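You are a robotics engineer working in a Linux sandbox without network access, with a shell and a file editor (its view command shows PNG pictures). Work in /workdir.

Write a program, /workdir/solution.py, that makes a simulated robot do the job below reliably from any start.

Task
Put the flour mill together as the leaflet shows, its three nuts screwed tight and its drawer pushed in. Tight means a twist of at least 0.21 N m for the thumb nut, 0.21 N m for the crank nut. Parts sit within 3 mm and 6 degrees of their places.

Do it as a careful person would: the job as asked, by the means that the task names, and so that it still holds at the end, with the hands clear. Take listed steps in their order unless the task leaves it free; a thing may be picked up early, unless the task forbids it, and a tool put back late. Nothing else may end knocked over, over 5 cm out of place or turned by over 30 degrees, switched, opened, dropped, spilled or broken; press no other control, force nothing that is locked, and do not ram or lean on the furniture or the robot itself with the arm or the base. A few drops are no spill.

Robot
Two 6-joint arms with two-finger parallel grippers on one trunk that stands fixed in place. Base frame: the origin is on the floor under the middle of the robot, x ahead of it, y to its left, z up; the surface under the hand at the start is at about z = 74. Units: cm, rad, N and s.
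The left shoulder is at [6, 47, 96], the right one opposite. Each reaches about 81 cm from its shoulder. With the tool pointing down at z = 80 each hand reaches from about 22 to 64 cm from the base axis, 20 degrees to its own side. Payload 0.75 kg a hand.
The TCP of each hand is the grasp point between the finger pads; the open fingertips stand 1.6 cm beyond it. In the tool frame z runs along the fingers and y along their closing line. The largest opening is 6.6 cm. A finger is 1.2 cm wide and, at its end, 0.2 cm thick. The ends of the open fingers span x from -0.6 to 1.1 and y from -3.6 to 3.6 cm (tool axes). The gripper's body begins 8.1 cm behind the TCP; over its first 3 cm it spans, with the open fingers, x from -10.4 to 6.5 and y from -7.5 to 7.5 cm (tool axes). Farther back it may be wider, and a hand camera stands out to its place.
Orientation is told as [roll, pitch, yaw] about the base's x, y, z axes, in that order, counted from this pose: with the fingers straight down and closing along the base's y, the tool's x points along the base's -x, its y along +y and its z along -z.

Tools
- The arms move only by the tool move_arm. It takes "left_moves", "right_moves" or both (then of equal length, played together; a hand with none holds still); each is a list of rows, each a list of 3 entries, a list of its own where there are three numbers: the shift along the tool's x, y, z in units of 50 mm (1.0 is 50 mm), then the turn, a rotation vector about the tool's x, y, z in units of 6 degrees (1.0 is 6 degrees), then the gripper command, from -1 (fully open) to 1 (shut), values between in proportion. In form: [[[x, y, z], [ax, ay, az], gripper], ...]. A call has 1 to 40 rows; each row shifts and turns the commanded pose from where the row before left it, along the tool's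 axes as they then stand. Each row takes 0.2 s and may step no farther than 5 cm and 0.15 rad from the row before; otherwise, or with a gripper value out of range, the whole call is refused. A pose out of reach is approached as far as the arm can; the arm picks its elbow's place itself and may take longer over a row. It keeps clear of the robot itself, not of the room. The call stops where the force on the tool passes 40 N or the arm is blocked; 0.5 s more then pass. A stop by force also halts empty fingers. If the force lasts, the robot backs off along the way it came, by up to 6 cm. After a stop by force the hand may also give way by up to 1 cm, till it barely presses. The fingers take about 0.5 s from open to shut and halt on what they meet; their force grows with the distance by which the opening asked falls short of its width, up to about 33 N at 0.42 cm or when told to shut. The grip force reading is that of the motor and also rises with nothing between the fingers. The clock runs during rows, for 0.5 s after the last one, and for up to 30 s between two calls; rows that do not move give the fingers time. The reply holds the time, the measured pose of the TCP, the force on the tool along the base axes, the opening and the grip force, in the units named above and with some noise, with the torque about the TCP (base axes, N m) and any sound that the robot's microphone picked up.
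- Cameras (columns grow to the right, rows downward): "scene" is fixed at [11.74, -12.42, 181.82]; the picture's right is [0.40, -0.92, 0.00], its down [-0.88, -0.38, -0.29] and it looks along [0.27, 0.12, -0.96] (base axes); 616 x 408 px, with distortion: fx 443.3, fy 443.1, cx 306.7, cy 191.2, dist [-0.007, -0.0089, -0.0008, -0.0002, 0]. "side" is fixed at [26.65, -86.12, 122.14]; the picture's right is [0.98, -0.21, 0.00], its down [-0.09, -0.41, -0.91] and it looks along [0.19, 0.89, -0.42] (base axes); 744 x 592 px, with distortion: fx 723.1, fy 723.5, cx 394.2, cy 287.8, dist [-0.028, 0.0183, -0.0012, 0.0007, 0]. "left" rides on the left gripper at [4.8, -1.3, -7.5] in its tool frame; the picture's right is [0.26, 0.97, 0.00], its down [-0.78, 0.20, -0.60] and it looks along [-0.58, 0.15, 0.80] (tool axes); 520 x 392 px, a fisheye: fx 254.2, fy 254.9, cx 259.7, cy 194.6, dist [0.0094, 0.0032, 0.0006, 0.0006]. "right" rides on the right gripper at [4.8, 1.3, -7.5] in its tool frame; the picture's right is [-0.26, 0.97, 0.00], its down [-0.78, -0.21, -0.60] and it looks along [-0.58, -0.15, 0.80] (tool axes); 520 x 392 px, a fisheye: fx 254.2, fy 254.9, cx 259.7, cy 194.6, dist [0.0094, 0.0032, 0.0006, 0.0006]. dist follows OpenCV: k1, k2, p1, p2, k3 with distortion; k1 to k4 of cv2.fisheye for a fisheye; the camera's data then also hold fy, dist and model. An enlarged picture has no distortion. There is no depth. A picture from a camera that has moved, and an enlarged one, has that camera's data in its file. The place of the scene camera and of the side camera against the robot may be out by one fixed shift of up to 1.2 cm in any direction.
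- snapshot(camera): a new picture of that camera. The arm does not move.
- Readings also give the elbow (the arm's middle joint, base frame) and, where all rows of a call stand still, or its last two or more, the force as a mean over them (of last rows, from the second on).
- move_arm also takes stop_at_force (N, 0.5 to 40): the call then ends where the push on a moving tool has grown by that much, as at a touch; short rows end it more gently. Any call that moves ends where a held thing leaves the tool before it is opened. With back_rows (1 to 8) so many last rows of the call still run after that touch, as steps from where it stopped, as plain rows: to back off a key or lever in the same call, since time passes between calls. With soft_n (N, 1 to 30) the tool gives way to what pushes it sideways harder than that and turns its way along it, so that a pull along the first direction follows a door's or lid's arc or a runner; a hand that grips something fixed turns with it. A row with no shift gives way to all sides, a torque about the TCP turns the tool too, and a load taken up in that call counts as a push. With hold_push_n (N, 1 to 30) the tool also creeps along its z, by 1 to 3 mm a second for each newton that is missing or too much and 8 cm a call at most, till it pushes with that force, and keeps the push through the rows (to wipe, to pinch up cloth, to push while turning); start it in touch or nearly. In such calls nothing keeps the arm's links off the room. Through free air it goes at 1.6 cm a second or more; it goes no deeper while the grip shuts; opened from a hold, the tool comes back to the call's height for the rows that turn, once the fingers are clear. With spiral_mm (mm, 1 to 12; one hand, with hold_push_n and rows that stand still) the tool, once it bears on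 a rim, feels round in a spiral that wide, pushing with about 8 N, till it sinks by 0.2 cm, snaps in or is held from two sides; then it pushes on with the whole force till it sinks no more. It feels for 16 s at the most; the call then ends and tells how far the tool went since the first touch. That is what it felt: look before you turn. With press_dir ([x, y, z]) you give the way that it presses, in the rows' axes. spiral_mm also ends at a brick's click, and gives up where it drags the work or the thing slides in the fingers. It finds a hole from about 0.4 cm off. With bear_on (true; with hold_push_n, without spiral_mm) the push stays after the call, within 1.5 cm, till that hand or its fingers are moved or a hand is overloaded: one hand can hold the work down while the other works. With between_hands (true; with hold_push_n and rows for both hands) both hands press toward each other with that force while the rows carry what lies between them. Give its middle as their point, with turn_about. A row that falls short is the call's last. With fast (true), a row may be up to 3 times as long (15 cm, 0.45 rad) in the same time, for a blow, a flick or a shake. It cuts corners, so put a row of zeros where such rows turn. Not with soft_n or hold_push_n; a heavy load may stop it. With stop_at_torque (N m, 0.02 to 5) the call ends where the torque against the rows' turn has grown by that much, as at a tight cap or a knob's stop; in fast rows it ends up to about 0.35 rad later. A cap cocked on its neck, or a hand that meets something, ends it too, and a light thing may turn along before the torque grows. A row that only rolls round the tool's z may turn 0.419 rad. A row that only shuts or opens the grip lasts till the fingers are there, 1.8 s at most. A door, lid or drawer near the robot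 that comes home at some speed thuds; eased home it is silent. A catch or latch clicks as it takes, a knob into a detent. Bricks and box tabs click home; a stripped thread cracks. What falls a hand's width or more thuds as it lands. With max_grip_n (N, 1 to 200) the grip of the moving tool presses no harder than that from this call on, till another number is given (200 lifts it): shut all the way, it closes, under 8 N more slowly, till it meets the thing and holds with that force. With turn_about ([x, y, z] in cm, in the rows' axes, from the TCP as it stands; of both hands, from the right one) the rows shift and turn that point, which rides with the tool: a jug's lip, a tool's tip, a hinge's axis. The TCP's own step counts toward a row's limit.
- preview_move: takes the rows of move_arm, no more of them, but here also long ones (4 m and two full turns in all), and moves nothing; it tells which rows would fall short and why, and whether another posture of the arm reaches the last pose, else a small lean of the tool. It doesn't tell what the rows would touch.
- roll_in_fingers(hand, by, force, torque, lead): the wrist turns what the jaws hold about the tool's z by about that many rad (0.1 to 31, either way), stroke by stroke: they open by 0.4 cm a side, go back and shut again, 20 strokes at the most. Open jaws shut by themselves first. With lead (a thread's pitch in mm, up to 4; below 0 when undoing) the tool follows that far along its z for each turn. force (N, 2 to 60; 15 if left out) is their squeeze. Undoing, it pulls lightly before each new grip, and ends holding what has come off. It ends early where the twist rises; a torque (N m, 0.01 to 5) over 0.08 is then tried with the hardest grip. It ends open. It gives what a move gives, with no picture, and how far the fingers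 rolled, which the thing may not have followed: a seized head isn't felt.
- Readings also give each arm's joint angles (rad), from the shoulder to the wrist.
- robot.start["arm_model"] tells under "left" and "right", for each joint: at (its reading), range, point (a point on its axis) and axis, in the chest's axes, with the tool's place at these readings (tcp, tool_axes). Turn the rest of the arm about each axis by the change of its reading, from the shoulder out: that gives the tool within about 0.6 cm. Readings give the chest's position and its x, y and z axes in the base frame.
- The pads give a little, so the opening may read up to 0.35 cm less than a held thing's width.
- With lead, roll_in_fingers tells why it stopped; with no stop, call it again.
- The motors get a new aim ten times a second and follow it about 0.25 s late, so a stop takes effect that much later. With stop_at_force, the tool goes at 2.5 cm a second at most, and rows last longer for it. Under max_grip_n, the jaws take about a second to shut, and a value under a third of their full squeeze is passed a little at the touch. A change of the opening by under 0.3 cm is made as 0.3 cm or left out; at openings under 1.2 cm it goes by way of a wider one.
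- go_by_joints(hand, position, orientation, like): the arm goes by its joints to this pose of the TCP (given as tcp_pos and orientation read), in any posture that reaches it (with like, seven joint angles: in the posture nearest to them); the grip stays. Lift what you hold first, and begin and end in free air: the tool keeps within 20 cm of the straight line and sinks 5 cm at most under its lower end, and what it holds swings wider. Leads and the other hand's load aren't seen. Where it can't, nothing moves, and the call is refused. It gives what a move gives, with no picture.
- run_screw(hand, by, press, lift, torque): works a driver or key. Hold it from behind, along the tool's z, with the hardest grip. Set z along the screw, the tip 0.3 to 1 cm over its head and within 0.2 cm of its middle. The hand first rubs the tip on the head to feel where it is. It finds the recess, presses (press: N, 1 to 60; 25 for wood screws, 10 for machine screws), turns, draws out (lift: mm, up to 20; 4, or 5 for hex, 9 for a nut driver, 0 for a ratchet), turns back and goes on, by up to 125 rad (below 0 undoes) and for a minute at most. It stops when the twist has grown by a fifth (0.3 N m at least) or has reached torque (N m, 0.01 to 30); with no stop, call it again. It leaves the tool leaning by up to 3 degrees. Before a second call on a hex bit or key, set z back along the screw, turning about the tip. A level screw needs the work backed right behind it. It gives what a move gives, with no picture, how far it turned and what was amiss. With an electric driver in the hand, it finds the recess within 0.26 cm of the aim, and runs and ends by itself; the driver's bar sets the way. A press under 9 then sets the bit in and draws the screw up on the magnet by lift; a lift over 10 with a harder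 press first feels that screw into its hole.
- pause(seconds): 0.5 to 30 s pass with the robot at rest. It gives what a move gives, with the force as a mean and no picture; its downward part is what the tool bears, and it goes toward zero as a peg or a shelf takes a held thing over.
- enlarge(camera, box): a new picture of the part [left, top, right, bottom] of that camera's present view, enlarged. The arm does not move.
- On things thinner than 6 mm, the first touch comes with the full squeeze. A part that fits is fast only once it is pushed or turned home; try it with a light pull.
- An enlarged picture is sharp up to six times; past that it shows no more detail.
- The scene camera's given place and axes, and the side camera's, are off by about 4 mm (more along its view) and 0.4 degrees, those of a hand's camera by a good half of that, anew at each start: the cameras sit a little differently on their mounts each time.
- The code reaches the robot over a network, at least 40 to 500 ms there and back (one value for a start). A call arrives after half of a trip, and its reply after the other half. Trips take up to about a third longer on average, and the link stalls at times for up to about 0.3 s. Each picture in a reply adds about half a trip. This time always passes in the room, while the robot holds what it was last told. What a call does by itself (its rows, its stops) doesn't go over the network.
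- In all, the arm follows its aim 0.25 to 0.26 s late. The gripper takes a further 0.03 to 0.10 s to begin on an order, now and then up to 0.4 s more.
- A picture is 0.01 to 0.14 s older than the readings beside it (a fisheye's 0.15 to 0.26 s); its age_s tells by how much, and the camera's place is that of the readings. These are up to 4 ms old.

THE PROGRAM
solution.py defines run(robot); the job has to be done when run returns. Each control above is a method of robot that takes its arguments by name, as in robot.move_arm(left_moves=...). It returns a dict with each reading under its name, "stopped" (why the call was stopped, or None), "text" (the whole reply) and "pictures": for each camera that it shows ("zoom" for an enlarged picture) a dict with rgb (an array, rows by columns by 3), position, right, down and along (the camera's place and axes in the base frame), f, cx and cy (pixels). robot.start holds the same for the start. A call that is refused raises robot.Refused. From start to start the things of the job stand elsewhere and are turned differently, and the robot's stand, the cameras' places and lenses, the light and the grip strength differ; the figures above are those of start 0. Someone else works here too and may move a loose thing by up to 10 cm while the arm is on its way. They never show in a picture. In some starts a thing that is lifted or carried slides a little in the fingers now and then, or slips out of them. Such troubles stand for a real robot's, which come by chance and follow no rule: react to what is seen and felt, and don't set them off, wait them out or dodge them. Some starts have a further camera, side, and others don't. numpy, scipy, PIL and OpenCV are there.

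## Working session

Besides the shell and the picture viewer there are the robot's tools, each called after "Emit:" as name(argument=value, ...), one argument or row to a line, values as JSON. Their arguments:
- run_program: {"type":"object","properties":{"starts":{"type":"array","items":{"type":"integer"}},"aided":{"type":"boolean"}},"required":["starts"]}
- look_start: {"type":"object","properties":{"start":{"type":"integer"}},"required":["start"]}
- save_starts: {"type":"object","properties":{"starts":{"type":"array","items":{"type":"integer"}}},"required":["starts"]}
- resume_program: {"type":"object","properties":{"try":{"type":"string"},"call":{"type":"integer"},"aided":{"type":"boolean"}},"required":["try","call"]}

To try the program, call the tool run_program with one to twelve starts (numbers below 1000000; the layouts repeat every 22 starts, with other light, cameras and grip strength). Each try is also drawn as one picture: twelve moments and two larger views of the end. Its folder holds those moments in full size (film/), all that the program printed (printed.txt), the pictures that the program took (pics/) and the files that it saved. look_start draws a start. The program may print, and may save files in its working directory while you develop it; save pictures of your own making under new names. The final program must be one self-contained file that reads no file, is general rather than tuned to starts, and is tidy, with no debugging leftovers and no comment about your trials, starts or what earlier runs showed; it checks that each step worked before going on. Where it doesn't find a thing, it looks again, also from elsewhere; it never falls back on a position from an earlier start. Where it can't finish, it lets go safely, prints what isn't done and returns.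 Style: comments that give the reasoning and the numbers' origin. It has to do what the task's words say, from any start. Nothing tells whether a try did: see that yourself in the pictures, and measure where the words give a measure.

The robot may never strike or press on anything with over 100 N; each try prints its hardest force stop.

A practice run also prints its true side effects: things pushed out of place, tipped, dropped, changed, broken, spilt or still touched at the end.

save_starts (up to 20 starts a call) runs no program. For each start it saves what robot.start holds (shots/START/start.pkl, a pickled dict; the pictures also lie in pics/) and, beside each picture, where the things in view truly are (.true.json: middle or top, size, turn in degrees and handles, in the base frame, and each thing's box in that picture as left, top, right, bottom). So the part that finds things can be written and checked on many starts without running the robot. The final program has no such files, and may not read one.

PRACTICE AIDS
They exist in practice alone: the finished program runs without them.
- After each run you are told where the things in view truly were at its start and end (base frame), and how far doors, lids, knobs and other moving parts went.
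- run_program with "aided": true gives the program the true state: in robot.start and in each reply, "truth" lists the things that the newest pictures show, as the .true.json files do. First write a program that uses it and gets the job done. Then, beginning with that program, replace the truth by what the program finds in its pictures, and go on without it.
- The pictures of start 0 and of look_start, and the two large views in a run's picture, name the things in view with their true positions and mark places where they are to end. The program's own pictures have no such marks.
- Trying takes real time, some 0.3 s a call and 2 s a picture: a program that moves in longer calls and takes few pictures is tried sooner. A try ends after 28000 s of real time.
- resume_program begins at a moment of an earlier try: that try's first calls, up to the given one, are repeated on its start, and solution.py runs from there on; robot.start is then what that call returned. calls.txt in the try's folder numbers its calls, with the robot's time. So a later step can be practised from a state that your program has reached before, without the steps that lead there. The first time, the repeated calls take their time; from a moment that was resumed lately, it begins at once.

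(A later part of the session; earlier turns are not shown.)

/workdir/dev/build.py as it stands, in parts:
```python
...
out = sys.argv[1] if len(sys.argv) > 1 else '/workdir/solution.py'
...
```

Emit:
run_program(
  starts=[195,178,180,181,183,186,187,191,192,193,196,197],
  aided=false,
)

```text
start 195: the program ran to its end; ended at 2984 s after 1696 calls; force stops 0; side effects: none; picture: runs/061_start195/film.png
truly, at the start (base frame, cm): flour mill base middle [57.2, 10.8, 83.5], turned -92.0 degrees; flour drawer middle [45.8, -35.8, 76.2], turned -15.0 degrees; bushing middle [61.6, 46.0, 76.9], turned -95.0 degrees; bushing middle [61.1, 40.1, 76.9], turned -95.0 degrees; spindle middle [67.2, 29.5, 82.1], turned -95.0 degrees; cone burr middle [60.0, 32.6, 77.6], turned -95.0 degrees; burr housing middle [42.2, -18.3, 76.3], turned 100.0 degrees; hopper middle [54.5, -6.1, 76.6], turned 66.0 degrees; spacer middle [69.1, 45.4, 80.4], turned -95.0 degrees; spacer middle [68.6, 39.4, 80.4], turned -95.0 degrees; bridge bar middle [53.7, 40.7, 77.2], turned -95.0 degrees; crank middle [42.4, 7.3, 76.9], turned 28.0 degrees; thumb nut middle [41.9, -4.6, 74.7], turned 101.0 degrees; thumb nut middle [42.0, 17.2, 74.7], turned 78.0 degrees; crank nut middle [53.1, 28.7, 77.3], turned 85.0 degrees; mill parts board middle [60.9, 37.1, 76.0], turned -95.0 degrees
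truly, at the end (base frame, cm): flour mill base middle [49.6, 6.2, 83.5], turned -25.0 degrees; flour drawer middle [48.7, 4.2, 77.4], turned -25.0 degrees; bushing middle [49.6, 6.2, 80.7], turned 58.0 degrees; bushing middle [49.6, 6.2, 91.3], turned -168.0 degrees; spindle middle [49.7, 6.2, 87.6], turned -31.0 degrees; cone burr middle [49.7, 6.2, 83.8], turned 59.0 degrees; burr housing middle [49.6, 6.1, 83.1], turned 155.0 degrees; hopper middle [49.6, 6.2, 87.3], turned 28.0 degrees; spacer middle [44.5, 8.6, 86.0], turned -115.0 degrees; spacer middle [54.7, 3.8, 86.0], turned 97.0 degrees; bridge bar middle [49.6, 6.2, 90.9], turned 155.0 degrees; crank middle [54.1, 4.1, 95.4], turned -25.0 degrees; thumb nut middle [54.7, 3.8, 92.1], turned 85.0 degrees; thumb nut middle [44.6, 8.6, 92.1], turned 94.0 degrees; crank nut middle [49.7, 6.1, 95.7], turned -160.0 degrees; pusher middle [46.1, -53.8, 79.6], turned -90.0 degrees
A thumb nut is tight: it stood a twist of 0.42 N m.
second thumb nut: the thumb nut is not where it was; trying again
A thumb nut is tight: it stood a twist of 0.55 N m.
A crank nut is tight: it stood a twist of 0.43 N m.
crank nut: no clear way for the right arm; trying again
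A crank nut is tight: it stood a twist of 0.33 N m.
The mill is put together.

start 178: the program ran to its end; ended at 2036 s after 1277 calls; force stops 0; side effects: none; picture: runs/061_start178/film.png
truly, at the start (base frame, cm): flour mill base middle [45.9, -8.0, 83.5], turned -90.0 degrees; flour drawer middle [32.9, -53.1, 76.2], turned -14.0 degrees; bushing middle [53.5, 30.0, 76.9], turned -92.0 degrees; bushing middle [53.3, 24.0, 76.9], turned -92.0 degrees; spindle middle [59.9, 13.7, 82.1], turned -92.0 degrees; cone burr middle [52.5, 16.5, 77.6], turned -92.0 degrees; burr housing middle [45.3, -50.8, 76.3], turned -67.0 degrees; hopper middle [41.8, -33.0, 76.6], turned 44.0 degrees; spacer middle [61.0, 29.7, 80.4], turned -92.0 degrees; spacer middle [60.8, 23.7, 80.4], turned -92.0 degrees; bridge bar middle [45.8, 24.3, 77.2], turned -92.0 degrees; crank middle [32.0, -14.7, 76.9], turned -1.0 degrees; thumb nut middle [33.9, -8.2, 74.7], turned -130.0 degrees; thumb nut middle [60.8, 3.5, 74.7], turned -34.0 degrees; crank nut middle [45.8, 12.3, 77.3], turned 88.0 degrees; flour mill leaflet middle [64.9, -27.0, 87.3], turned -90.0 degrees
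truly, at the end (base frame, cm): flour mill base middle [46.3, -8.2, 83.5], turned -88.0 degrees; flour drawer middle [44.1, -8.3, 77.4], turned -88.0 degrees; bushing middle [46.3, -8.1, 80.7], turned -5.0 degrees; bushing middle [46.3, -8.2, 91.4], turned -19.0 degrees; spindle middle [46.3, -8.2, 87.7], turned -91.0 degrees; cone burr middle [46.3, -8.1, 83.8], turned 180.0 degrees; burr housing middle [46.3, -8.1, 83.1], turned 92.0 degrees; hopper middle [46.3, -8.1, 87.3], turned 153.0 degrees; spacer middle [46.1, -2.5, 86.0], turned -13.0 degrees; spacer middle [46.5, -13.7, 86.0], turned -163.0 degrees; bridge bar middle [46.3, -8.1, 90.9], turned -88.0 degrees; crank middle [46.6, -13.1, 95.4], turned -88.0 degrees; thumb nut middle [46.1, -2.6, 92.1], turned -32.0 degrees; thumb nut middle [46.5, -13.8, 92.1], turned -137.0 degrees; crank nut middle [46.3, -8.2, 95.7], turned 67.0 degrees; pusher middle [36.1, -68.8, 79.6], turned -90.0 degrees
first spacer: the spacer is not home; trying again
A thumb nut is tight: it stood a twist of 0.45 N m.
A thumb nut is tight: it stood a twist of 0.41 N m.
A crank nut is tight: it stood a twist of 0.48 N m.
The mill is put together.

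start 180: the program ran to its end; ended at 2067 s after 1276 calls; force stops 0; side effects: none; picture: runs/061_start180/film.png
truly, at the start (base frame, cm): flour mill base middle [51.4, 9.4, 83.5], turned -93.0 degrees; flour drawer middle [37.8, -22.0, 76.2], turned 23.0 degrees; bushing middle [45.3, 47.7, 76.9], turned -88.0 degrees; bushing middle [45.5, 41.8, 76.9], turned -88.0 degrees; spindle middle [52.9, 32.1, 82.1], turned -88.0 degrees; cone burr middle [45.3, 34.2, 77.6], turned -88.0 degrees; burr housing middle [38.1, 6.1, 76.3], turned -101.0 degrees; hopper middle [51.8, -16.7, 76.6], turned 25.0 degrees; spacer middle [52.8, 48.1, 80.4], turned -88.0 degrees; spacer middle [53.0, 42.1, 80.4], turned -88.0 degrees; bridge bar middle [38.0, 41.4, 77.2], turned -88.0 degrees; crank middle [40.4, -39.9, 76.9], turned 50.0 degrees; thumb nut middle [39.4, -9.8, 74.7], turned 86.0 degrees; thumb nut middle [45.9, 21.5, 74.7], turned 80.0 degrees; crank nut middle [39.0, 29.5, 77.3], turned 92.0 degrees; mill parts board middle [45.6, 38.8, 76.0], turned -88.0 degrees
truly, at the end (base frame, cm): flour mill base middle [50.2, 6.1, 83.5], turned -105.0 degrees; flour drawer middle [48.1, 6.7, 77.4], turned -105.0 degrees; bushing middle [50.2, 6.2, 80.7], turned -2.0 degrees; bushing middle [50.2, 6.0, 91.4], turned 149.0 degrees; spindle middle [50.2, 6.1, 87.7], turned -18.0 degrees; cone burr middle [50.2, 6.1, 83.8], turned -105.0 degrees; burr housing middle [50.2, 6.1, 83.1], turned -105.0 degrees; hopper middle [50.2, 6.1, 87.3], turned 72.0 degrees; spacer middle [51.6, 11.5, 86.0], turned 89.0 degrees; spacer middle [48.8, 0.7, 86.0], turned 165.0 degrees; bridge bar middle [50.2, 6.1, 90.9], turned -105.0 degrees; crank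 middle [49.0, 1.2, 95.3], turned -104.0 degrees; thumb nut middle [48.8, 0.7, 92.1], turned 47.0 degrees; thumb nut middle [51.6, 11.5, 92.1], turned -26.0 degrees; crank nut middle [50.2, 5.9, 95.7], turned -35.0 degrees; pusher middle [41.1, -53.8, 79.6], turned -90.0 degrees
A thumb nut is tight: it stood a twist of 0.19 N m.
A thumb nut is tight: it stood a twist of 0.47 N m.
A crank nut is tight: it stood a twist of 0.33 N m.
The mill is put together.

start 181: the program ran to its end; ended at 2383 s after 1486 calls; force stops 0; side effects: none; picture: runs/061_start181/film.png
truly, at the start (base frame, cm): flour mill base middle [47.0, -11.5, 83.5], turned -90.0 degrees; flour drawer middle [41.0, -56.5, 76.2], turned -149.0 degrees; bushing middle [40.1, 27.5, 76.9], turned -84.0 degrees; bushing middle [40.7, 21.5, 76.9], turned -84.0 degrees; spindle middle [48.6, 12.3, 82.1], turned -84.0 degrees; cone burr middle [40.9, 14.0, 77.6], turned -84.0 degrees; burr housing middle [32.4, -14.0, 76.3], turned 118.0 degrees; hopper middle [47.5, -29.2, 76.6], turned -92.0 degrees; spacer middle [47.5, 28.2, 80.4], turned -84.0 degrees; spacer middle [48.1, 22.3, 80.4], turned -84.0 degrees; bridge bar middle [33.2, 20.7, 77.2], turned -84.0 degrees; crank middle [36.1, -31.9, 76.9], turned -74.0 degrees; thumb nut middle [35.2, -1.0, 74.7], turned 69.0 degrees; thumb nut middle [43.1, 0.8, 74.7], turned 65.0 degrees; crank nut middle [34.9, 8.9, 77.3], turned 96.0 degrees; mill parts board middle [41.0, 18.5, 76.0], turned -84.0 degrees
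truly, at the end (base frame, cm): flour mill base middle [46.1, -10.3, 83.5], turned -81.0 degrees; flour drawer middle [43.9, -10.7, 77.4], turned -81.0 degrees; bushing middle [46.2, -10.4, 91.4], turned -38.0 degrees; bushing middle [46.1, -10.3, 80.7], turned -158.0 degrees; spindle middle [46.1, -10.4, 87.7], turned 97.0 degrees; cone burr middle [46.1, -10.3, 83.8], turned 98.0 degrees; burr housing middle [46.2, -10.3, 83.1], turned 99.0 degrees; hopper middle [46.2, -10.3, 87.3], turned 126.0 degrees; spacer middle [45.3, -4.8, 86.0], turned 160.0 degrees; spacer middle [47.0, -15.8, 86.0], turned -5.0 degrees; bridge bar middle [46.2, -10.3, 90.9], turned -81.0 degrees; crank middle [47.0, -15.3, 95.3], turned -81.0 degrees; thumb nut middle [45.2, -4.8, 92.1], turned -26.0 degrees; thumb nut middle [47.0, -15.9, 92.1], turned -163.0 degrees; crank nut middle [46.2, -10.5, 95.7], turned -38.0 degrees; pusher middle [36.1, -73.8, 79.6], turned -90.0 degrees
bridge: the left arm was stopped: stopped in row 6 (left hand): the held thing left the tool; the commanded pose is now the measured one; trying again
A thumb nut is tight: it stood a twist of 0.36 N m.
A thumb nut is tight: it stood a twist of 0.39 N m.
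crank nut: the crank nut turns, but does not draw tight; trying again
A crank nut is tight: it stood a twist of 0.34 N m.
The mill is put together.

start 183: the program ran to its end; ended at 2089 s after 1260 calls; force stops 0; side effects: none; picture: runs/061_start183/film.png
truly, at the start (base frame, cm): flour mill base middle [47.3, 8.7, 83.5], turned -89.0 degrees; flour drawer middle [39.5, -24.0, 76.2], turned -168.0 degrees; bushing middle [42.7, 42.7, 76.9], turned -82.0 degrees; bushing middle [43.6, 36.8, 76.9], turned -82.0 degrees; spindle middle [51.9, 27.8, 82.1], turned -82.0 degrees; cone burr middle [44.1, 29.3, 77.6], turned -82.0 degrees; burr housing middle [29.0, -12.0, 76.3], turned -95.0 degrees; hopper middle [40.2, -7.5, 76.6], turned 95.0 degrees; spacer middle [50.2, 43.8, 80.4], turned -82.0 degrees; spacer middle [51.0, 37.8, 80.4], turned -82.0 degrees; bridge bar middle [36.1, 35.8, 77.2], turned -82.0 degrees; crank middle [33.7, -37.3, 76.9], turned 151.0 degrees; thumb nut middle [30.3, 6.5, 74.7], turned 153.0 degrees; thumb nut middle [34.5, 13.1, 74.7], turned -78.0 degrees; crank nut middle [38.3, 23.9, 77.3], turned 98.0 degrees; mill parts board middle [44.0, 33.8, 76.0], turned -82.0 degrees
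truly, at the end (base frame, cm): flour mill base middle [47.5, 8.9, 83.5], turned -87.0 degrees; flour drawer middle [45.3, 8.8, 77.4], turned -87.0 degrees; bushing middle [47.5, 8.8, 91.4], turned 169.0 degrees; bushing middle [47.5, 9.0, 80.7], turned -138.0 degrees; spindle middle [47.5, 8.8, 87.7], turned 180.0 degrees; cone burr middle [47.5, 8.9, 83.8], turned 0.0 degrees; burr housing middle [47.5, 8.8, 83.1], turned 93.0 degrees; hopper middle [47.5, 8.8, 87.3], turned 126.0 degrees; spacer middle [47.2, 14.5, 86.0], turned -176.0 degrees; spacer middle [47.8, 3.3, 86.0], turned -175.0 degrees; bridge bar middle [47.5, 8.8, 90.9], turned 93.0 degrees; crank middle [47.7, 3.8, 95.3], turned -88.0 degrees; thumb nut middle [47.8, 3.3, 92.1], turned -24.0 degrees; thumb nut middle [47.2, 14.5, 92.1], turned 176.0 degrees; crank nut middle [47.5, 8.6, 95.7], turned -139.0 degrees; pusher middle [36.1, -53.8, 79.6], turned -90.0 degrees
burr housing: the housing is not where it was; trying again
A thumb nut is tight: it stood a twist of 0.37 N m.
A thumb nut is tight: it stood a twist of 0.47 N m.
A crank nut is tight: it stood a twist of 0.47 N m.
The mill is put together.

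start 186: the program ran to its end; ended at 1996 s after 1233 calls; force stops 0; side effects: none; picture: runs/061_start186/film.png
truly, at the start (base frame, cm): flour mill base middle [47.0, -4.9, 83.5], turned 93.0 degrees; flour drawer middle [39.9, -58.8, 76.2], turned -13.0 degrees; bushing middle [52.0, 28.4, 76.9], turned -97.0 degrees; bushing middle [51.2, 22.5, 76.9], turned -97.0 degrees; spindle middle [56.9, 11.7, 82.1], turned -97.0 degrees; cone burr middle [49.8, 15.1, 77.6], turned -97.0 degrees; burr housing middle [40.5, -41.8, 76.3], turned 178.0 degrees; hopper middle [48.0, -23.1, 76.6], turned -103.0 degrees; spacer middle [59.4, 27.5, 80.4], turned -97.0 degrees; spacer middle [58.7, 21.5, 80.4], turned -97.0 degrees; bridge bar middle [43.8, 23.4, 77.2], turned -97.0 degrees; crank middle [54.5, -49.6, 76.9], turned 89.0 degrees; thumb nut middle [36.4, -9.6, 74.7], turned 76.0 degrees; thumb nut middle [35.8, -28.4, 74.7], turned -35.0 degrees; crank nut middle [42.8, 11.5, 77.3], turned 83.0 degrees; flour mill leaflet middle [68.5, -26.4, 87.3], turned -92.0 degrees
truly, at the end (base frame, cm): flour mill base middle [39.7, -3.6, 83.5], turned 40.0 degrees; flour drawer middle [41.2, -5.3, 77.4], turned 40.0 degrees; bushing middle [39.8, -3.5, 91.4], turned -63.0 degrees; bushing middle [39.7, -3.6, 80.7], turned -172.0 degrees; spindle middle [39.8, -3.5, 87.7], turned -145.0 degrees; cone burr middle [39.8, -3.6, 83.8], turned -145.0 degrees; burr housing middle [39.8, -3.5, 83.1], turned 41.0 degrees; hopper middle [39.8, -3.5, 87.3], turned -92.0 degrees; spacer middle [44.1, 0.1, 86.0], turned -105.0 degrees; spacer middle [35.4, -7.1, 86.0], turned -31.0 degrees; bridge bar middle [39.8, -3.5, 90.9], turned 40.0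 degrees; crank middle [43.7, -0.4, 95.3], turned 38.0 degrees; thumb nut middle [44.0, 0.1, 92.1], turned 55.0 degrees; thumb nut middle [35.5, -7.2, 92.1], turned 104.0 degrees; crank nut middle [39.9, -3.4, 95.7], turned -16.0 degrees; pusher middle [41.1, -73.8, 79.6], turned -90.0 degrees
A thumb nut is tight: it stood a twist of 0.45 N m.
A thumb nut is tight: it stood a twist of 0.40 N m.
A crank nut is tight: it stood a twist of 0.41 N m.
The mill is put together.

start 187: the program ran to its end; ended at 2280 s after 1499 calls; force stops 0; side effects: none; picture: runs/061_start187/film.png
truly, at the start (base frame, cm): flour mill base middle [51.1, -12.0, 83.5], turned -90.0 degrees; flour drawer middle [50.7, -49.5, 76.2], turned -151.0 degrees; bushing middle [46.2, 27.5, 76.9], turned -83.0 degrees; bushing middle [46.9, 21.5, 76.9], turned -83.0 degrees; spindle middle [55.1, 12.4, 82.1], turned -83.0 degrees; cone burr middle [47.3, 14.0, 77.6], turned -83.0 degrees; burr housing middle [37.0, -38.7, 76.3], turned -62.0 degrees; hopper middle [52.8, -32.8, 76.6], turned 60.0 degrees; spacer middle [53.7, 28.3, 80.4], turned -83.0 degrees; spacer middle [54.4, 22.4, 80.4], turned -83.0 degrees; bridge bar middle [39.5, 20.6, 77.2], turned -83.0 degrees; crank middle [37.4, -19.5, 76.9], turned 137.0 degrees; thumb nut middle [46.6, 0.9, 74.7], turned 122.0 degrees; thumb nut middle [36.0, -7.4, 74.7], turned 178.0 degrees; crank nut middle [41.4, 8.8, 77.3], turned 97.0 degrees; mill parts board middle [47.3, 18.5, 76.0], turned -83.0 degrees
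truly, at the end (base frame, cm): flour mill base middle [48.7, -4.0, 83.5], turned -65.0 degrees; flour drawer middle [46.7, -5.0, 77.4], turned -65.0 degrees; bushing middle [48.7, -4.0, 80.8], turned -92.0 degrees; bushing middle [48.7, -4.1, 91.4], turned 150.0 degrees; spindle middle [48.7, -4.1, 87.7], turned 110.0 degrees; cone burr middle [48.7, -4.0, 83.8], turned -70.0 degrees; burr housing middle [48.6, -4.1, 83.1], turned 115.0 degrees; hopper middle [48.6, -4.1, 87.3], turned 130.0 degrees; spacer middle [46.3, 1.0, 86.0], turned -166.0 degrees; spacer middle [51.1, -9.1, 86.0], turned -3.0 degrees; bridge bar middle [48.7, -4.1, 90.9], turned 115.0 degrees; crank middle [50.9, -8.6, 95.3], turned -64.0 degrees; thumb nut middle [51.1, -9.1, 92.1], turned 104.0 degrees; thumb nut middle [46.3, 1.1, 92.1], turned 121.0 degrees; crank nut middle [48.7, -4.2, 95.7], turned -88.0 degrees; pusher middle [41.1, -73.8, 79.6], turned -90.0 degrees
A thumb nut is tight: it stood a twist of 0.24 N m.
A thumb nut is tight: it stood a twist of 0.38 N m.
A crank nut is tight: it stood a twist of 0.43 N m.
The mill is put together.

start 191: the program ran to its end; ended at 2523 s after 1681 calls; force stops 0; side effects: none; picture: runs/061_start191/film.png
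truly, at the start (base frame, cm): flour mill base middle [54.3, 1.6, 83.5], turned -90.0 degrees; flour drawer middle [45.8, -44.6, 76.2], turned -29.0 degrees; bushing middle [60.1, 38.5, 76.9], turned -92.0 degrees; bushing middle [59.9, 32.5, 76.9], turned -92.0 degrees; spindle middle [66.5, 22.3, 82.1], turned -92.0 degrees; cone burr middle [59.1, 25.0, 77.6], turned -92.0 degrees; burr housing middle [46.9, -19.9, 76.3], turned 93.0 degrees; hopper middle [56.8, -21.2, 76.6], turned -96.0 degrees; spacer middle [67.6, 38.2, 80.4], turned -92.0 degrees; spacer middle [67.4, 32.2, 80.4], turned -92.0 degrees; bridge bar middle [52.4, 32.8, 77.2], turned -92.0 degrees; crank middle [60.2, -34.1, 76.9], turned -92.0 degrees; thumb nut middle [40.4, 4.5, 74.7], turned 142.0 degrees; thumb nut middle [41.0, -3.6, 74.7], turned -167.0 degrees; crank nut middle [52.5, 20.7, 77.3], turned 88.0 degrees; mill parts board middle [59.8, 29.5, 76.0], turned -92.0 degrees
truly, at the end (base frame, cm): flour mill base middle [53.1, 0.2, 83.5], turned -102.0 degrees; flour drawer middle [50.9, 0.7, 77.4], turned -102.0 degrees; bushing middle [53.1, 0.1, 91.4], turned 7.0 degrees; bushing middle [53.1, 0.3, 80.7], turned -24.0 degrees; spindle middle [53.1, 0.2, 87.7], turned 166.0 degrees; cone burr middle [53.1, 0.2, 83.8], turned 76.0 degrees; burr housing middle [53.1, 0.1, 83.1], turned -102.0 degrees; hopper middle [53.1, 0.2, 87.3], turned -47.0 degrees; spacer middle [54.2, 5.7, 86.0], turned -113.0 degrees; spacer middle [51.9, -5.3, 86.0], turned -163.0 degrees; bridge bar middle [53.1, 0.2, 90.9], turned -102.0 degrees; crank middle [52.2, -4.8, 95.3], turned -101.0 degrees; thumb nut middle [54.2, 5.7, 92.1], turned 158.0 degrees; thumb nut middle [51.9, -5.3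, 92.1], turned -132.0 degrees; crank nut middle [53.1, 0.0, 95.7], turned -152.0 degrees; pusher middle [46.1, -63.8, 79.6], turned -90.0 degrees
A thumb nut is tight: it stood a twist of 0.41 N m.
A thumb nut is tight: it stood a twist of 0.45 N m.
A crank nut is tight: it stood a twist of 0.48 N m.
The mill is put together.

start 192: the program ran to its end; ended at 2104 s after 1384 calls; force stops 0; side effects: none; picture: runs/061_start192/film.png
truly, at the start (base frame, cm): flour mill base middle [50.7, -14.6, 83.5], turned -87.0 degrees; flour drawer middle [39.4, -50.7, 76.2], turned 33.0 degrees; bushing middle [51.9, 22.7, 76.9], turned -70.0 degrees; bushing middle [53.9, 17.0, 76.9], turned -70.0 degrees; spindle middle [63.9, 10.0, 82.1], turned -70.0 degrees; cone burr middle [56.0, 9.8, 77.6], turned -70.0 degrees; burr housing middle [38.1, -28.6, 76.3], turned 5.0 degrees; hopper middle [52.4, -33.2, 76.6], turned -80.0 degrees; spacer middle [59.0, 25.2, 80.4], turned -70.0 degrees; spacer middle [61.0, 19.6, 80.4], turned -70.0 degrees; bridge bar middle [46.9, 14.5, 77.2], turned -70.0 degrees; crank middle [55.1, -50.4, 76.9], turned 89.0 degrees; thumb nut middle [38.0, -12.9, 74.7], turned -87.0 degrees; thumb nut middle [39.1, -7.1, 74.7], turned 9.0 degrees; crank nut middle [51.4, 3.4, 77.3], turned 110.0 degrees; mill parts board middle [55.0, 14.2, 76.0], turned -70.0 degrees
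truly, at the end (base frame, cm): flour mill base middle [43.0, -12.6, 83.5], turned -21.0 degrees; flour drawer middle [42.1, -14.6, 77.4], turned -21.0 degrees; bushing middle [43.0, -12.6, 91.4], turned -24.0 degrees; bushing middle [42.9, -12.6, 80.7], turned 140.0 degrees; spindle middle [43.0, -12.6, 87.7], turned 153.0 degrees; cone burr middle [42.9, -12.6, 83.8], turned 154.0 degrees; burr housing middle [42.9, -12.5, 83.1], turned -21.0 degrees; hopper middle [42.9, -12.5, 87.3], turned -66.0 degrees; spacer middle [37.7, -10.5, 86.0], turned -66.0 degrees; spacer middle [48.1, -14.6, 86.0], turned -141.0 degrees; bridge bar middle [42.9, -12.6, 90.9], turned 158.0 degrees; crank middle [47.6, -14.4, 95.4], turned -22.0 degrees; thumb nut middle [48.2, -14.6, 92.1], turned 120.0 degrees; thumb nut middle [37.8, -10.5, 92.1], turned -79.0 degrees; crank nut middle [43.0, -12.6, 95.7], turned -77.0 degrees; pusher middle [41.1, -73.8, 79.6], turned -90.0 degrees
bridge: the left arm was stopped: stopped in row 1 (left hand): the held thing left the tool; the commanded pose is now the measured one; trying again
A thumb nut is tight: it stood a twist of 0.39 N m.
A thumb nut is tight: it stood a twist of 0.50 N m.
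A crank nut is tight: it stood a twist of 0.52 N m.
The mill is put together.

start 193: the program ran to its end; ended at 2010 s after 1303 calls; force stops 0; side effects: none; picture: runs/061_start193/film.png
truly, at the start (base frame, cm): flour mill base middle [47.0, -1.3, 83.5], turned -87.0 degrees; flour drawer middle [37.0, -47.1, 76.2], turned 114.0 degrees; bushing middle [51.1, 37.3, 76.9], turned -82.0 degrees; bushing middle [51.9, 31.4, 76.9], turned -82.0 degrees; spindle middle [60.3, 22.5, 82.1], turned -82.0 degrees; cone burr middle [52.5, 23.9, 77.6], turned -82.0 degrees; burr housing middle [37.3, -27.0, 76.3], turned 15.0 degrees; hopper middle [31.6, 3.5, 76.6], turned 134.0 degrees; spacer middle [58.5, 38.4, 80.4], turned -82.0 degrees; spacer middle [59.4, 32.4, 80.4], turned -82.0 degrees; bridge bar middle [44.5, 30.3, 77.2], turned -82.0 degrees; crank middle [50.3, -44.6, 76.9], turned -88.0 degrees; thumb nut middle [31.7, -17.2, 74.7], turned -45.0 degrees; thumb nut middle [59.5, 4.8, 74.7], turned 45.0 degrees; crank nut middle [46.7, 18.5, 77.3], turned 98.0 degrees; flour mill leaflet middle [64.9, -22.0, 87.3], turned -90.0 degrees
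truly, at the end (base frame, cm): flour mill base middle [47.3, -1.2, 83.5], turned -87.0 degrees; flour drawer middle [45.0, -1.3, 77.4], turned -87.0 degrees; bushing middle [47.3, -1.3, 91.4], turned -38.0 degrees; bushing middle [47.2, -1.2, 80.7], turned -141.0 degrees; spindle middle [47.3, -1.3, 87.7], turned -92.0 degrees; cone burr middle [47.3, -1.2, 83.8], turned -92.0 degrees; burr housing middle [47.2, -1.2, 83.1], turned 93.0 degrees; hopper middle [47.2, -1.2, 87.3], turned -101.0 degrees; spacer middle [46.9, 4.4, 86.0], turned 2.0 degrees; spacer middle [47.6, -6.8, 86.0], turned -26.0 degrees; bridge bar middle [47.3, -1.3, 90.9], turned 94.0 degrees; crank middle [47.5, -6.3, 95.3], turned -88.0 degrees; thumb nut middle [47.6, -6.8, 92.1], turned 178.0 degrees; thumb nut middle [46.9, 4.4, 92.1], turned 15.0 degrees; crank nut middle [47.3, -1.5, 95.7], turned 3.0 degrees; pusher middle [36.1, -63.8, 79.6], turned -90.0 degrees
A thumb nut is tight: it stood a twist of 0.41 N m.
A thumb nut is tight: it stood a twist of 0.44 N m.
A crank nut is tight: it stood a twist of 0.37 N m.
The mill is put together.

start 196: the program ran to its end; ended at 1992 s after 1347 calls; force stops 0; side effects: none; picture: runs/061_start196/film.png
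truly, at the start (base frame, cm): flour mill base middle [54.2, 2.5, 83.5], turned -90.0 degrees; flour drawer middle [52.8, -48.4, 76.2], turned 171.0 degrees; bushing middle [49.8, 38.1, 76.9], turned -83.0 degrees; bushing middle [50.5, 32.1, 76.9], turned -83.0 degrees; spindle middle [58.6, 23.0, 82.1], turned -83.0 degrees; cone burr middle [50.9, 24.6, 77.6], turned -83.0 degrees; burr housing middle [43.7, -27.5, 76.3], turned -120.0 degrees; hopper middle [57.5, -26.3, 76.6], turned 32.0 degrees; spacer middle [57.3, 39.0, 80.4], turned -83.0 degrees; spacer middle [58.0, 33.0, 80.4], turned -83.0 degrees; bridge bar middle [43.1, 31.3, 77.2], turned -83.0 degrees; crank middle [41.5, -12.0, 76.9], turned 157.0 degrees; thumb nut middle [41.3, -1.7, 74.7], turned 27.0 degrees; thumb nut middle [40.4, 10.1, 74.7], turned 38.0 degrees; crank nut middle [45.0, 19.4, 77.3], turned 97.0 degrees; mill parts board middle [50.9, 29.2, 76.0], turned -83.0 degrees
truly, at the end (base frame, cm): flour mill base middle [51.8, 3.0, 83.5], turned -73.0 degrees; flour drawer middle [49.6, 2.4, 77.4], turned -73.0 degrees; bushing middle [51.8, 2.9, 91.4], turned -21.0 degrees; bushing middle [51.7, 3.0, 80.7], turned -102.0 degrees; spindle middle [51.8, 2.9, 87.7], turned 15.0 degrees; cone burr middle [51.8, 3.0, 83.8], turned 15.0 degrees; burr housing middle [51.8, 2.9, 83.1], turned 107.0 degrees; hopper middle [51.8, 2.9, 87.3], turned 122.0 degrees; spacer middle [50.2, 8.3, 86.0], turned 17.0 degrees; spacer middle [53.4, -2.4, 86.0], turned 1.0 degrees; bridge bar middle [51.8, 3.0, 90.9], turned 107.0 degrees; crank middle [53.3, -1.8, 95.3], turned -74.0 degrees; thumb nut middle [53.4, -2.3, 92.1], turned 44.0 degrees; thumb nut middle [50.1, 8.4, 92.1], turned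 -64.0 degrees; crank nut middle [51.9, 2.8, 95.7], turned -144.0 degrees; pusher middle [46.1, -63.8, 79.6], turned -90.0 degrees
A thumb nut is tight: it stood a twist of 0.39 N m.
A thumb nut is tight: it stood a twist of 0.52 N m.
A crank nut is tight: it stood a twist of 0.62 N m.
The mill is put together.

start 197: the program ran to its end; ended at 1912 s after 1220 calls; force stops 0; side effects: none; picture: runs/061_start197/film.png
truly, at the start (base frame, cm): flour mill base middle [46.0, -8.9, 83.5], turned -90.0 degrees; flour drawer middle [33.5, -41.8, 76.2], turned 158.0 degrees; bushing middle [43.8, 37.5, 76.9], turned -85.0 degrees; bushing middle [44.4, 31.5, 76.9], turned -85.0 degrees; spindle middle [52.3, 22.2, 82.1], turned -85.0 degrees; cone burr middle [44.6, 24.0, 77.6], turned -85.0 degrees; burr housing middle [34.5, -26.3, 76.3], turned 34.0 degrees; hopper middle [31.5, -8.8, 76.6], turned -94.0 degrees; spacer middle [51.3, 38.2, 80.4], turned -85.0 degrees; spacer middle [51.8, 32.2, 80.4], turned -85.0 degrees; bridge bar middle [36.9, 30.8, 77.2], turned -85.0 degrees; crank middle [46.9, -46.3, 76.9], turned 116.0 degrees; thumb nut middle [36.1, 5.3, 74.7], turned -174.0 degrees; thumb nut middle [54.8, 3.7, 74.7], turned -175.0 degrees; crank nut middle [38.5, 18.9, 77.3], turned 95.0 degrees; mill parts board middle [44.6, 28.5, 76.0], turned -85.0 degrees
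truly, at the end (base frame, cm): flour mill base middle [46.1, -9.8, 83.5], turned -97.0 degrees; flour drawer middle [43.8, -9.5, 77.4], turned -97.0 degrees; bushing middle [46.0, -9.8, 80.7], turned 43.0 degrees; bushing middle [46.1, -9.9, 91.3], turned -31.0 degrees; spindle middle [46.1, -9.9, 87.6], turned -102.0 degrees; cone burr middle [46.1, -9.8, 83.8], turned 168.0 degrees; burr housing middle [46.0, -9.8, 83.1], turned 83.0 degrees; hopper middle [46.0, -9.8, 87.3], turned -57.0 degrees; spacer middle [46.8, -4.3, 86.0], turned -36.0 degrees; spacer middle [45.4, -15.4, 86.0], turned -171.0 degrees; bridge bar middle [46.1, -9.8, 90.9], turned 83.0 degrees; crank middle [45.5, -14.8, 95.4], turned -97.0 degrees; thumb nut middle [45.3, -15.3, 92.1], turned -166.0 degrees; thumb nut middle [46.8, -4.2, 92.1], turned 151.0 degrees; crank nut middle [46.1, -10.0, 95.7], turned 71.0 degrees; pusher middle [36.1, -63.8, 79.6], turned -90.0 degrees
A thumb nut is tight: it stood a twist of 0.38 N m.
A thumb nut is tight: it stood a twist of 0.43 N m.
A crank nut is tight: it stood a twist of 0.40 N m.
The mill is put together.
```

```bash
cd /workdir; cmp solution.py solution_b061.py && echo same; ls runs/061_start180 | head -20; wc -l runs/061_start180/calls.txt; head -c 1500 runs/061_start180/calls.txt; echo; grep -n "left the tool" runs/061_start180/calls.txt | cut -c1-250; echo; grep -c "left the tool" runs/06[01]_start*/calls.txt
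```

```text
same
calls.txt
film
film.png
pics
printed.txt
solution.py
1276 runs/061_start180/calls.txt
1 0.9 s go_by_joints
2 3.2 s move_arm
3 4.3 s move_arm
4 5.5 s pause
5 5.7 s enlarge
6 7.1 s move_arm
7 8.3 s pause
8 8.4 s enlarge
9 9.5 s go_by_joints
10 13.8 s move_arm
11 14.9 s move_arm
12 16.1 s pause
13 16.3 s enlarge
14 17.8 s move_arm
15 19.0 s pause
16 19.2 s enlarge
17 19.9 s snapshot
18 24.8 s enlarge
19 25.2 s enlarge
20 25.6 s enlarge
21 25.9 s enlarge
22 26.3 s enlarge
23 30.3 s enlarge
24 31.5 s enlarge
25 37.4 s enlarge
26 49.0 s enlarge
27 59.6 s enlarge
28 60.2 s enlarge
29 60.6 s enlarge
30 61.0 s enlarge
31 61.3 s enlarge
32 61.7 s enlarge
33 62.0 s enlarge
34 62.4 s enlarge
35 62.7 s enlarge
36 63.1 s enlarge
37 63.7 s enlarge
38 64.1 s enlarge
39 64.6 s enlarge
40 65.0 s snapshot
41 65.3 s snapshot
42 65.7 s enlarge
43 66.1 s enlarge
44 66.4 s enlarge
45 67.9 s move_arm
46 71.9 s move_arm
47 73.1 s pause
48 73.2 s snapshot
49 77.7 s move_arm
50 79.1 s move_arm
51 83.6 s move_arm
52 84.8 s pause
53 86.0 s pause
54 86.2 s snapshot
55 91.9 s move_arm
56 95.3 s move_arm
57 96.5 s pause
58 96.7 s snapshot
59 97.1 s snapshot
60 98.8 s move_arm
61 100.0 s pause
62 100.2 s snapshot
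63 101.7 s move_arm
64 102.8 s move_arm
65 103.7 s move_arm
66 104.8 s move_arm
67 106.2 s move_arm
68 107.6 s move_arm
69 108.9 s move_arm
70 110.2 s move_arm
71 111.1 s move_arm
72 113.3 s move_arm
73 115.2 s move_arm
74 122.2 s move_arm
75 123.4 s pause
76 123.7 s enlarge
77 124.0 s enlarge
78 124.4 s enlarge
79 124.8 s enlarge
80 125.2 s enlarge
81 125.5 s enlarge
82 125.8 s enla

runs/060_start157/calls.txt:0
runs/060_start160/calls.txt:0
runs/060_start162/calls.txt:0
runs/060_start163/calls.txt:0
runs/060_start166/calls.txt:0
runs/060_start167/calls.txt:0
runs/060_start168/calls.txt:0
runs/060_start169/calls.txt:0
runs/060_start172/calls.txt:0
runs/060_start173/calls.txt:0
runs/060_start176/calls.txt:0
runs/060_start177/calls.txt:0
runs/061_start178/calls.txt:0
runs/061_start180/calls.txt:0
runs/061_start181/calls.txt:0
runs/061_start183/calls.txt:0
runs/061_start186/calls.txt:0
runs/061_start187/calls.txt:0
runs/061_start191/calls.txt:0
runs/061_start192/calls.txt:0
runs/061_start193/calls.txt:0
runs/061_start195/calls.txt:0
runs/061_start196/calls.txt:0
runs/061_start197/calls.txt:0
```

```bash
cd /workdir; ls -la runs/061_start180/ runs/061_start180/film | head -50; ls dev; ls -ld --time-style=full-iso runs/061_start* | awk '{print $7,$9}'
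```

```text
runs/061_start180/:
total 1652
drwxr-xr-x   4 agent agent    4096 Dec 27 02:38 .
drwxr-xr-x 159 agent agent    4096 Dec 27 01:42 ..
-rw-r--r--   1 agent agent   26804 Jan  1  1970 calls.txt
drwxr-xr-x   2 agent agent    4096 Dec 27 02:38 film
-rw-r--r--   1 agent agent 1468287 Jan  1  1970 film.png
drwxr-xr-x   2 agent agent   20480 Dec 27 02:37 pics
-rw-r--r--   1 agent agent     182 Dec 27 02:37 printed.txt
-rw-r--r--   1 agent agent  153970 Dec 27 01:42 solution.py

runs/061_start180/film:
total 2980
drwxr-xr-x 2 agent agent   4096 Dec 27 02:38 .
drwxr-xr-x 4 agent agent   4096 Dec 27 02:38 ..
-rw-r--r-- 1 agent agent 273943 Jan  1  1970 00_0s.png
-rw-r--r-- 1 agent agent 251431 Jan  1  1970 01_49s.png
-rw-r--r-- 1 agent agent 250094 Jan  1  1970 02_122s.png
-rw-r--r-- 1 agent agent 248916 Jan  1  1970 03_185s.png
-rw-r--r-- 1 agent agent 247993 Jan  1  1970 04_290s.png
-rw-r--r-- 1 agent agent 249840 Jan  1  1970 05_551s.png
-rw-r--r-- 1 agent agent 247496 Jan  1  1970 06_686s.png
-rw-r--r-- 1 agent agent 248738 Jan  1  1970 07_943s.png
-rw-r--r-- 1 agent agent 245679 Jan  1  1970 08_1162s.png
-rw-r--r-- 1 agent agent 247914 Jan  1  1970 09_1430s.png
-rw-r--r-- 1 agent agent 247120 Jan  1  1970 10_1952s.png
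-rw-r--r-- 1 agent agent 265207 Jan  1  1970 11_2067s.png
__pycache__
an1.py
an2.py
an3.py
an4.py
an5.py
an6.py
build.py
cad.json
cad.py
counter
dry.py
dry_h.py
drysum.sh
drytop.py
ed.py
emu.py
finger.json
finger.py
fitcad.py
hid.py
hid2.py
kin0.py
layouts.py
lib.py
meas.py
mont.py
off.py
ov1.py
ovm.py
refit.py
rig.py
runsum.sh
showfit.py
sol_part.py
sol_top.py
sol_whole.py
test_insert1.py
testfind.py
wm.py
02:37:57.983936584 runs/061_start178
02:38:45.779938331 runs/061_start180
02:47:02.723956494 runs/061_start181
02:41:52.027945138 runs/061_start183
02:37:31.139935603 runs/061_start186
02:46:35.715955507 runs/061_start187
02:55:17.695974585 runs/061_start191
02:40:29.343942116 runs/061_start192
02:38:53.367938608 runs/061_start193
03:07:03.232000371 runs/061_start195
02:41:10.575943623 runs/061_start196
02:34:44.635929517 runs/061_start197
```

```bash
cd /workdir; cat dev/sol_top.py | head -70; cat dev/build.py; ls runs/061_start180/pics/*.png | wc -l
python3 - <<'E'
L=[l.split() for l in open('/workdir/runs/061_start180/calls.txt')]
prev=0;out=[]
for n,t,_,name in (l[:4] for l in L):
    t=float(t)
    if 700<=int(n)<=1010: out.append(f"{n}{name[0]}{t-prev:.1f}")
    prev=t
print(' '.join(out))
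E
```

```text
"""Development: lays parts down askew from 3 cm up, and then runs the recovery."""
import sys; sys.path.insert(0,'/workdir/dev')
import lib
from lib import *
PLAN={0:['spacer','burr'],1:['bushing','bridge'],2:['crank','spacer'],3:['spindle']}
def body(r):
    k=int(os.getcwd().split('start')[-1])%4
    world=World(r)
    def all_clear():
        free_hands(world); take_stock(world)
    prepare(world); lib.TRIES=4
    keep_at("kit", lambda: (find_all(world), get_bearings(world)), all_clear)
    for kind in PLAN[k]:
        note('#####',kind,world)
        if kind=='spindle':
            f=Fitting(world,STEPS[0]); keep_at('bushing',f.attempt,f.sort_out)
        def drop():
            thing=world.all(kind)[0]
            first=best_relay(world,thing,MIDDLE)
            _,plan,place=first; arm=plan.arm
            take(world,thing,plan)
            T=spun(place,plan.there)
            for ax in ((1,0,0),(0,1,0),(-1,0,0),(0,-1,0)):
                hand=raised(pose(T[:3,3],rot(np.array(ax)*0.9)@T[:3,:3]),3.0+0.6*thing.mesh.radius*(kind in('hopper','bridge')))@inverse(thing.local)
                if arm.angles_for(hand) is not None and Space(world,arm).hand_room(hand,arm.angles_for(hand),WIDEST,apply(thing.local,thing.cloud))>1: break
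            else: hand=raised(T,3.0)@inverse(thing.local)
            travel(world,arm,hand)
            arm.grip(WIDEST); arm.follow(arm.line(raised(arm.pose,4.0)))
            thing.hang_on(None); thing.known,thing.fell,arm.held=False,True,None
            return thing
        try:
            thing=drop()
            print('DROPPED',kind)
            if kind=='spindle':
                f=Fitting(world,STEPS[1]); keep_at('spindle',f.attempt,f.sort_out)
            else:
                lib.TRIES=3
                def again():
                    take_stock(world); show_truth(world,thing); stand_up(world,thing)
                keep_at(kind,again,lambda:free_hands(world))
            park(world,*world.arms); show_truth(world,thing); print('RECOVERED',kind,'lean',lean_of(thing.pose)/DEG)
        except Trouble as e:
            print('FAILED',kind,e); break
    leave(world)
def run(robot):
    r=Counted(robot); LOG['robot']=r; r.seen=list(robot.start.get('truth',[]))
    logged(r,lambda:body(r))
"""src/*.py -> one file, without the note(...) lines."""
import ast, glob, sys
text = "\n\n\n".join(open(f).read().strip("\n") for f in sorted(glob.glob('/workdir/src/*.py'))) + "\n"
lines = text.split("\n")
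drop = set()
for node in ast.walk(ast.parse(text)):
    if isinstance(node, ast.Expr) and isinstance(node.value, ast.Call) and getattr(node.value.func, 'id', '') == 'note':
        drop |= set(range(node.lineno - 1, node.end_lineno))
text = "\n".join(l for k, l in enumerate(lines) if k not in drop)
compile(text, 'solution.py', 'exec')
assert 'note(' not in text
out = sys.argv[1] if len(sys.argv) > 1 else '/workdir/solution.py'
open(out, 'w').write(text)
print(out, len(text.split("\n")), 'lines')
265
700m1.4 701m1.3 702m3.5 703m1.7 704m3.7 705m0.9 706m1.3 707m3.5 708m2.2 709m3.5 710p1.2 711e0.2 712m1.4 713m1.3 714m3.6 715m1.7 716m3.5 717m0.9 718m1.0 719m0.9 720m1.1 721m1.3 722m3.5 723m1.8 724m3.5 725p1.3 726e0.3 727m1.4 728m1.1 729m1.3 730m3.5 731m1.7 732m3.5 733m1.0 734m1.3 735m3.5 736m1.7 737m3.5 738p1.2 739e0.2 740m1.5 741m1.1 742m1.1 743m1.1 744m1.3 745m3.5 746m1.7 747m3.6 748m1.3 749m3.6 750m1.7 751m3.6 752p1.2 753e0.2 754m1.9 755m3.5 756m1.8 757m3.5 758m1.3 759m3.5 760m1.7 761m3.5 762p1.3 763e0.1 764m1.9 765m3.7 766m1.7 767m3.5 768m1.3 769m3.5 770m1.8 771m3.5 772p1.2 773e0.2 774m1.7 775m1.3 776m3.8 777m1.7 778m3.6 779m1.1 780m1.3 781m3.5 782m1.8 783m3.5 784p1.2 785e0.2 786m1.5 787m1.3 788m3.5 789m1.8 790m3.5 791m1.3 792m3.5 793m1.8 794m3.5 795p1.2 796e0.1 797m1.9 798m3.5 799m1.8 800m3.6 801m1.1 802m1.3 803m3.5 804m2.2 805m3.5 806p1.2 807e0.1 808m1.4 809m1.3 810m1.3 811m1.8 812m1.7 813m1.7 814m1.5 815m3.5 816p1.2 817e0.2 818m1.4 819m0.9 820m0.9 821m1.4 822m1.7 823m1.7 824m1.7 825m1.7 826m3.6 827p1.2 828e0.2 829m1.6 830m1.1 831m1.1 832m1.3 833m1.7 834m1.7 835m1.8 836m1.7 837m3.5 838p1.2 839e0.2 840m1.4 841m1.3 842m1.8 843m1.7 844m1.8 845m1.7 846m3.6 847p1.1 848e0.2 849m1.5 850m0.9 851m2.0 852m1.7 853m1.7 854m1.7 855m2.2 856m3.5 857p1.2 858e0.2 859m1.4 860m1.3 861m1.7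 862m1.7 863m1.8 864m1.8 865m3.5 866p1.2 867e0.2 868m1.3 869m1.4 870m1.7 871m1.3 872m1.9 873p1.2 874e0.3 875m2.8 876m7.4 877p1.2 878s0.2 879e0.3 880m1.9 881p1.2 882e0.2 883m1.5 884m1.1 885m1.4 886m1.6 887p1.3 888s0.2 889m5.2 890p1.2 891s0.2 892s0.4 893m1.6 894m1.1 895m0.9 896m0.9 897m1.3 898m1.9 899p1.2 900e0.2 901e0.4 902m6.5 903m1.3 904m5.9 905p1.2 906p1.2 907s0.1 908e0.5 909m1.9 910p1.2 911e0.2 912m1.5 913m1.1 914m1.1 915m1.3 916m2.0 917p1.2 918s0.2 919m4.8 920p1.2 921s0.2 922s0.6 923m1.8 924m1.2 925p1.2 926s0.2 927m1.6 928m0.8 929p1.3 930s0.2 931m1.5 932m0.9 933m1.1 934m0.9 935m1.1 936m1.0 937m1.3 938m1.9 939p1.2 940e0.2 941m2.8 942m7.0 943p1.2 944s0.2 945e0.4 946m1.7 947p1.2 948e0.2 949m1.5 950m1.1 951m1.3 952m1.9 953p1.4 954e0.2 955m6.6 956p1.2 957s0.2 958e0.5 959m1.7 960m1.1 961p1.2 962e0.2 963m1.5 964m1.2 965m1.1 966m1.1 967m1.1 968m0.9 969m0.9 970m1.3 971m1.7 972p1.2 973e0.2 974m10.3 975m6.0 976p1.2 977s0.2 978e0.5 979m2.2 980p1.2 981e0.1 982m1.9 983m1.1 984m1.1 985m1.3 986m4.7 987m1.0 988m2.1 989m1.9 990p1.2 991s0.2 992e0.5 993m6.4 994m1.3 995m4.8 996p1.2 997p1.2 998s0.1 999e0.5 1000m2.0 1001p1.2 1002e0.2 1003m1.7 1004m1.1 1005m1.1 1006m1.3 1007m1.1 1008m1.0 1009m1.3 1010m5.4
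```

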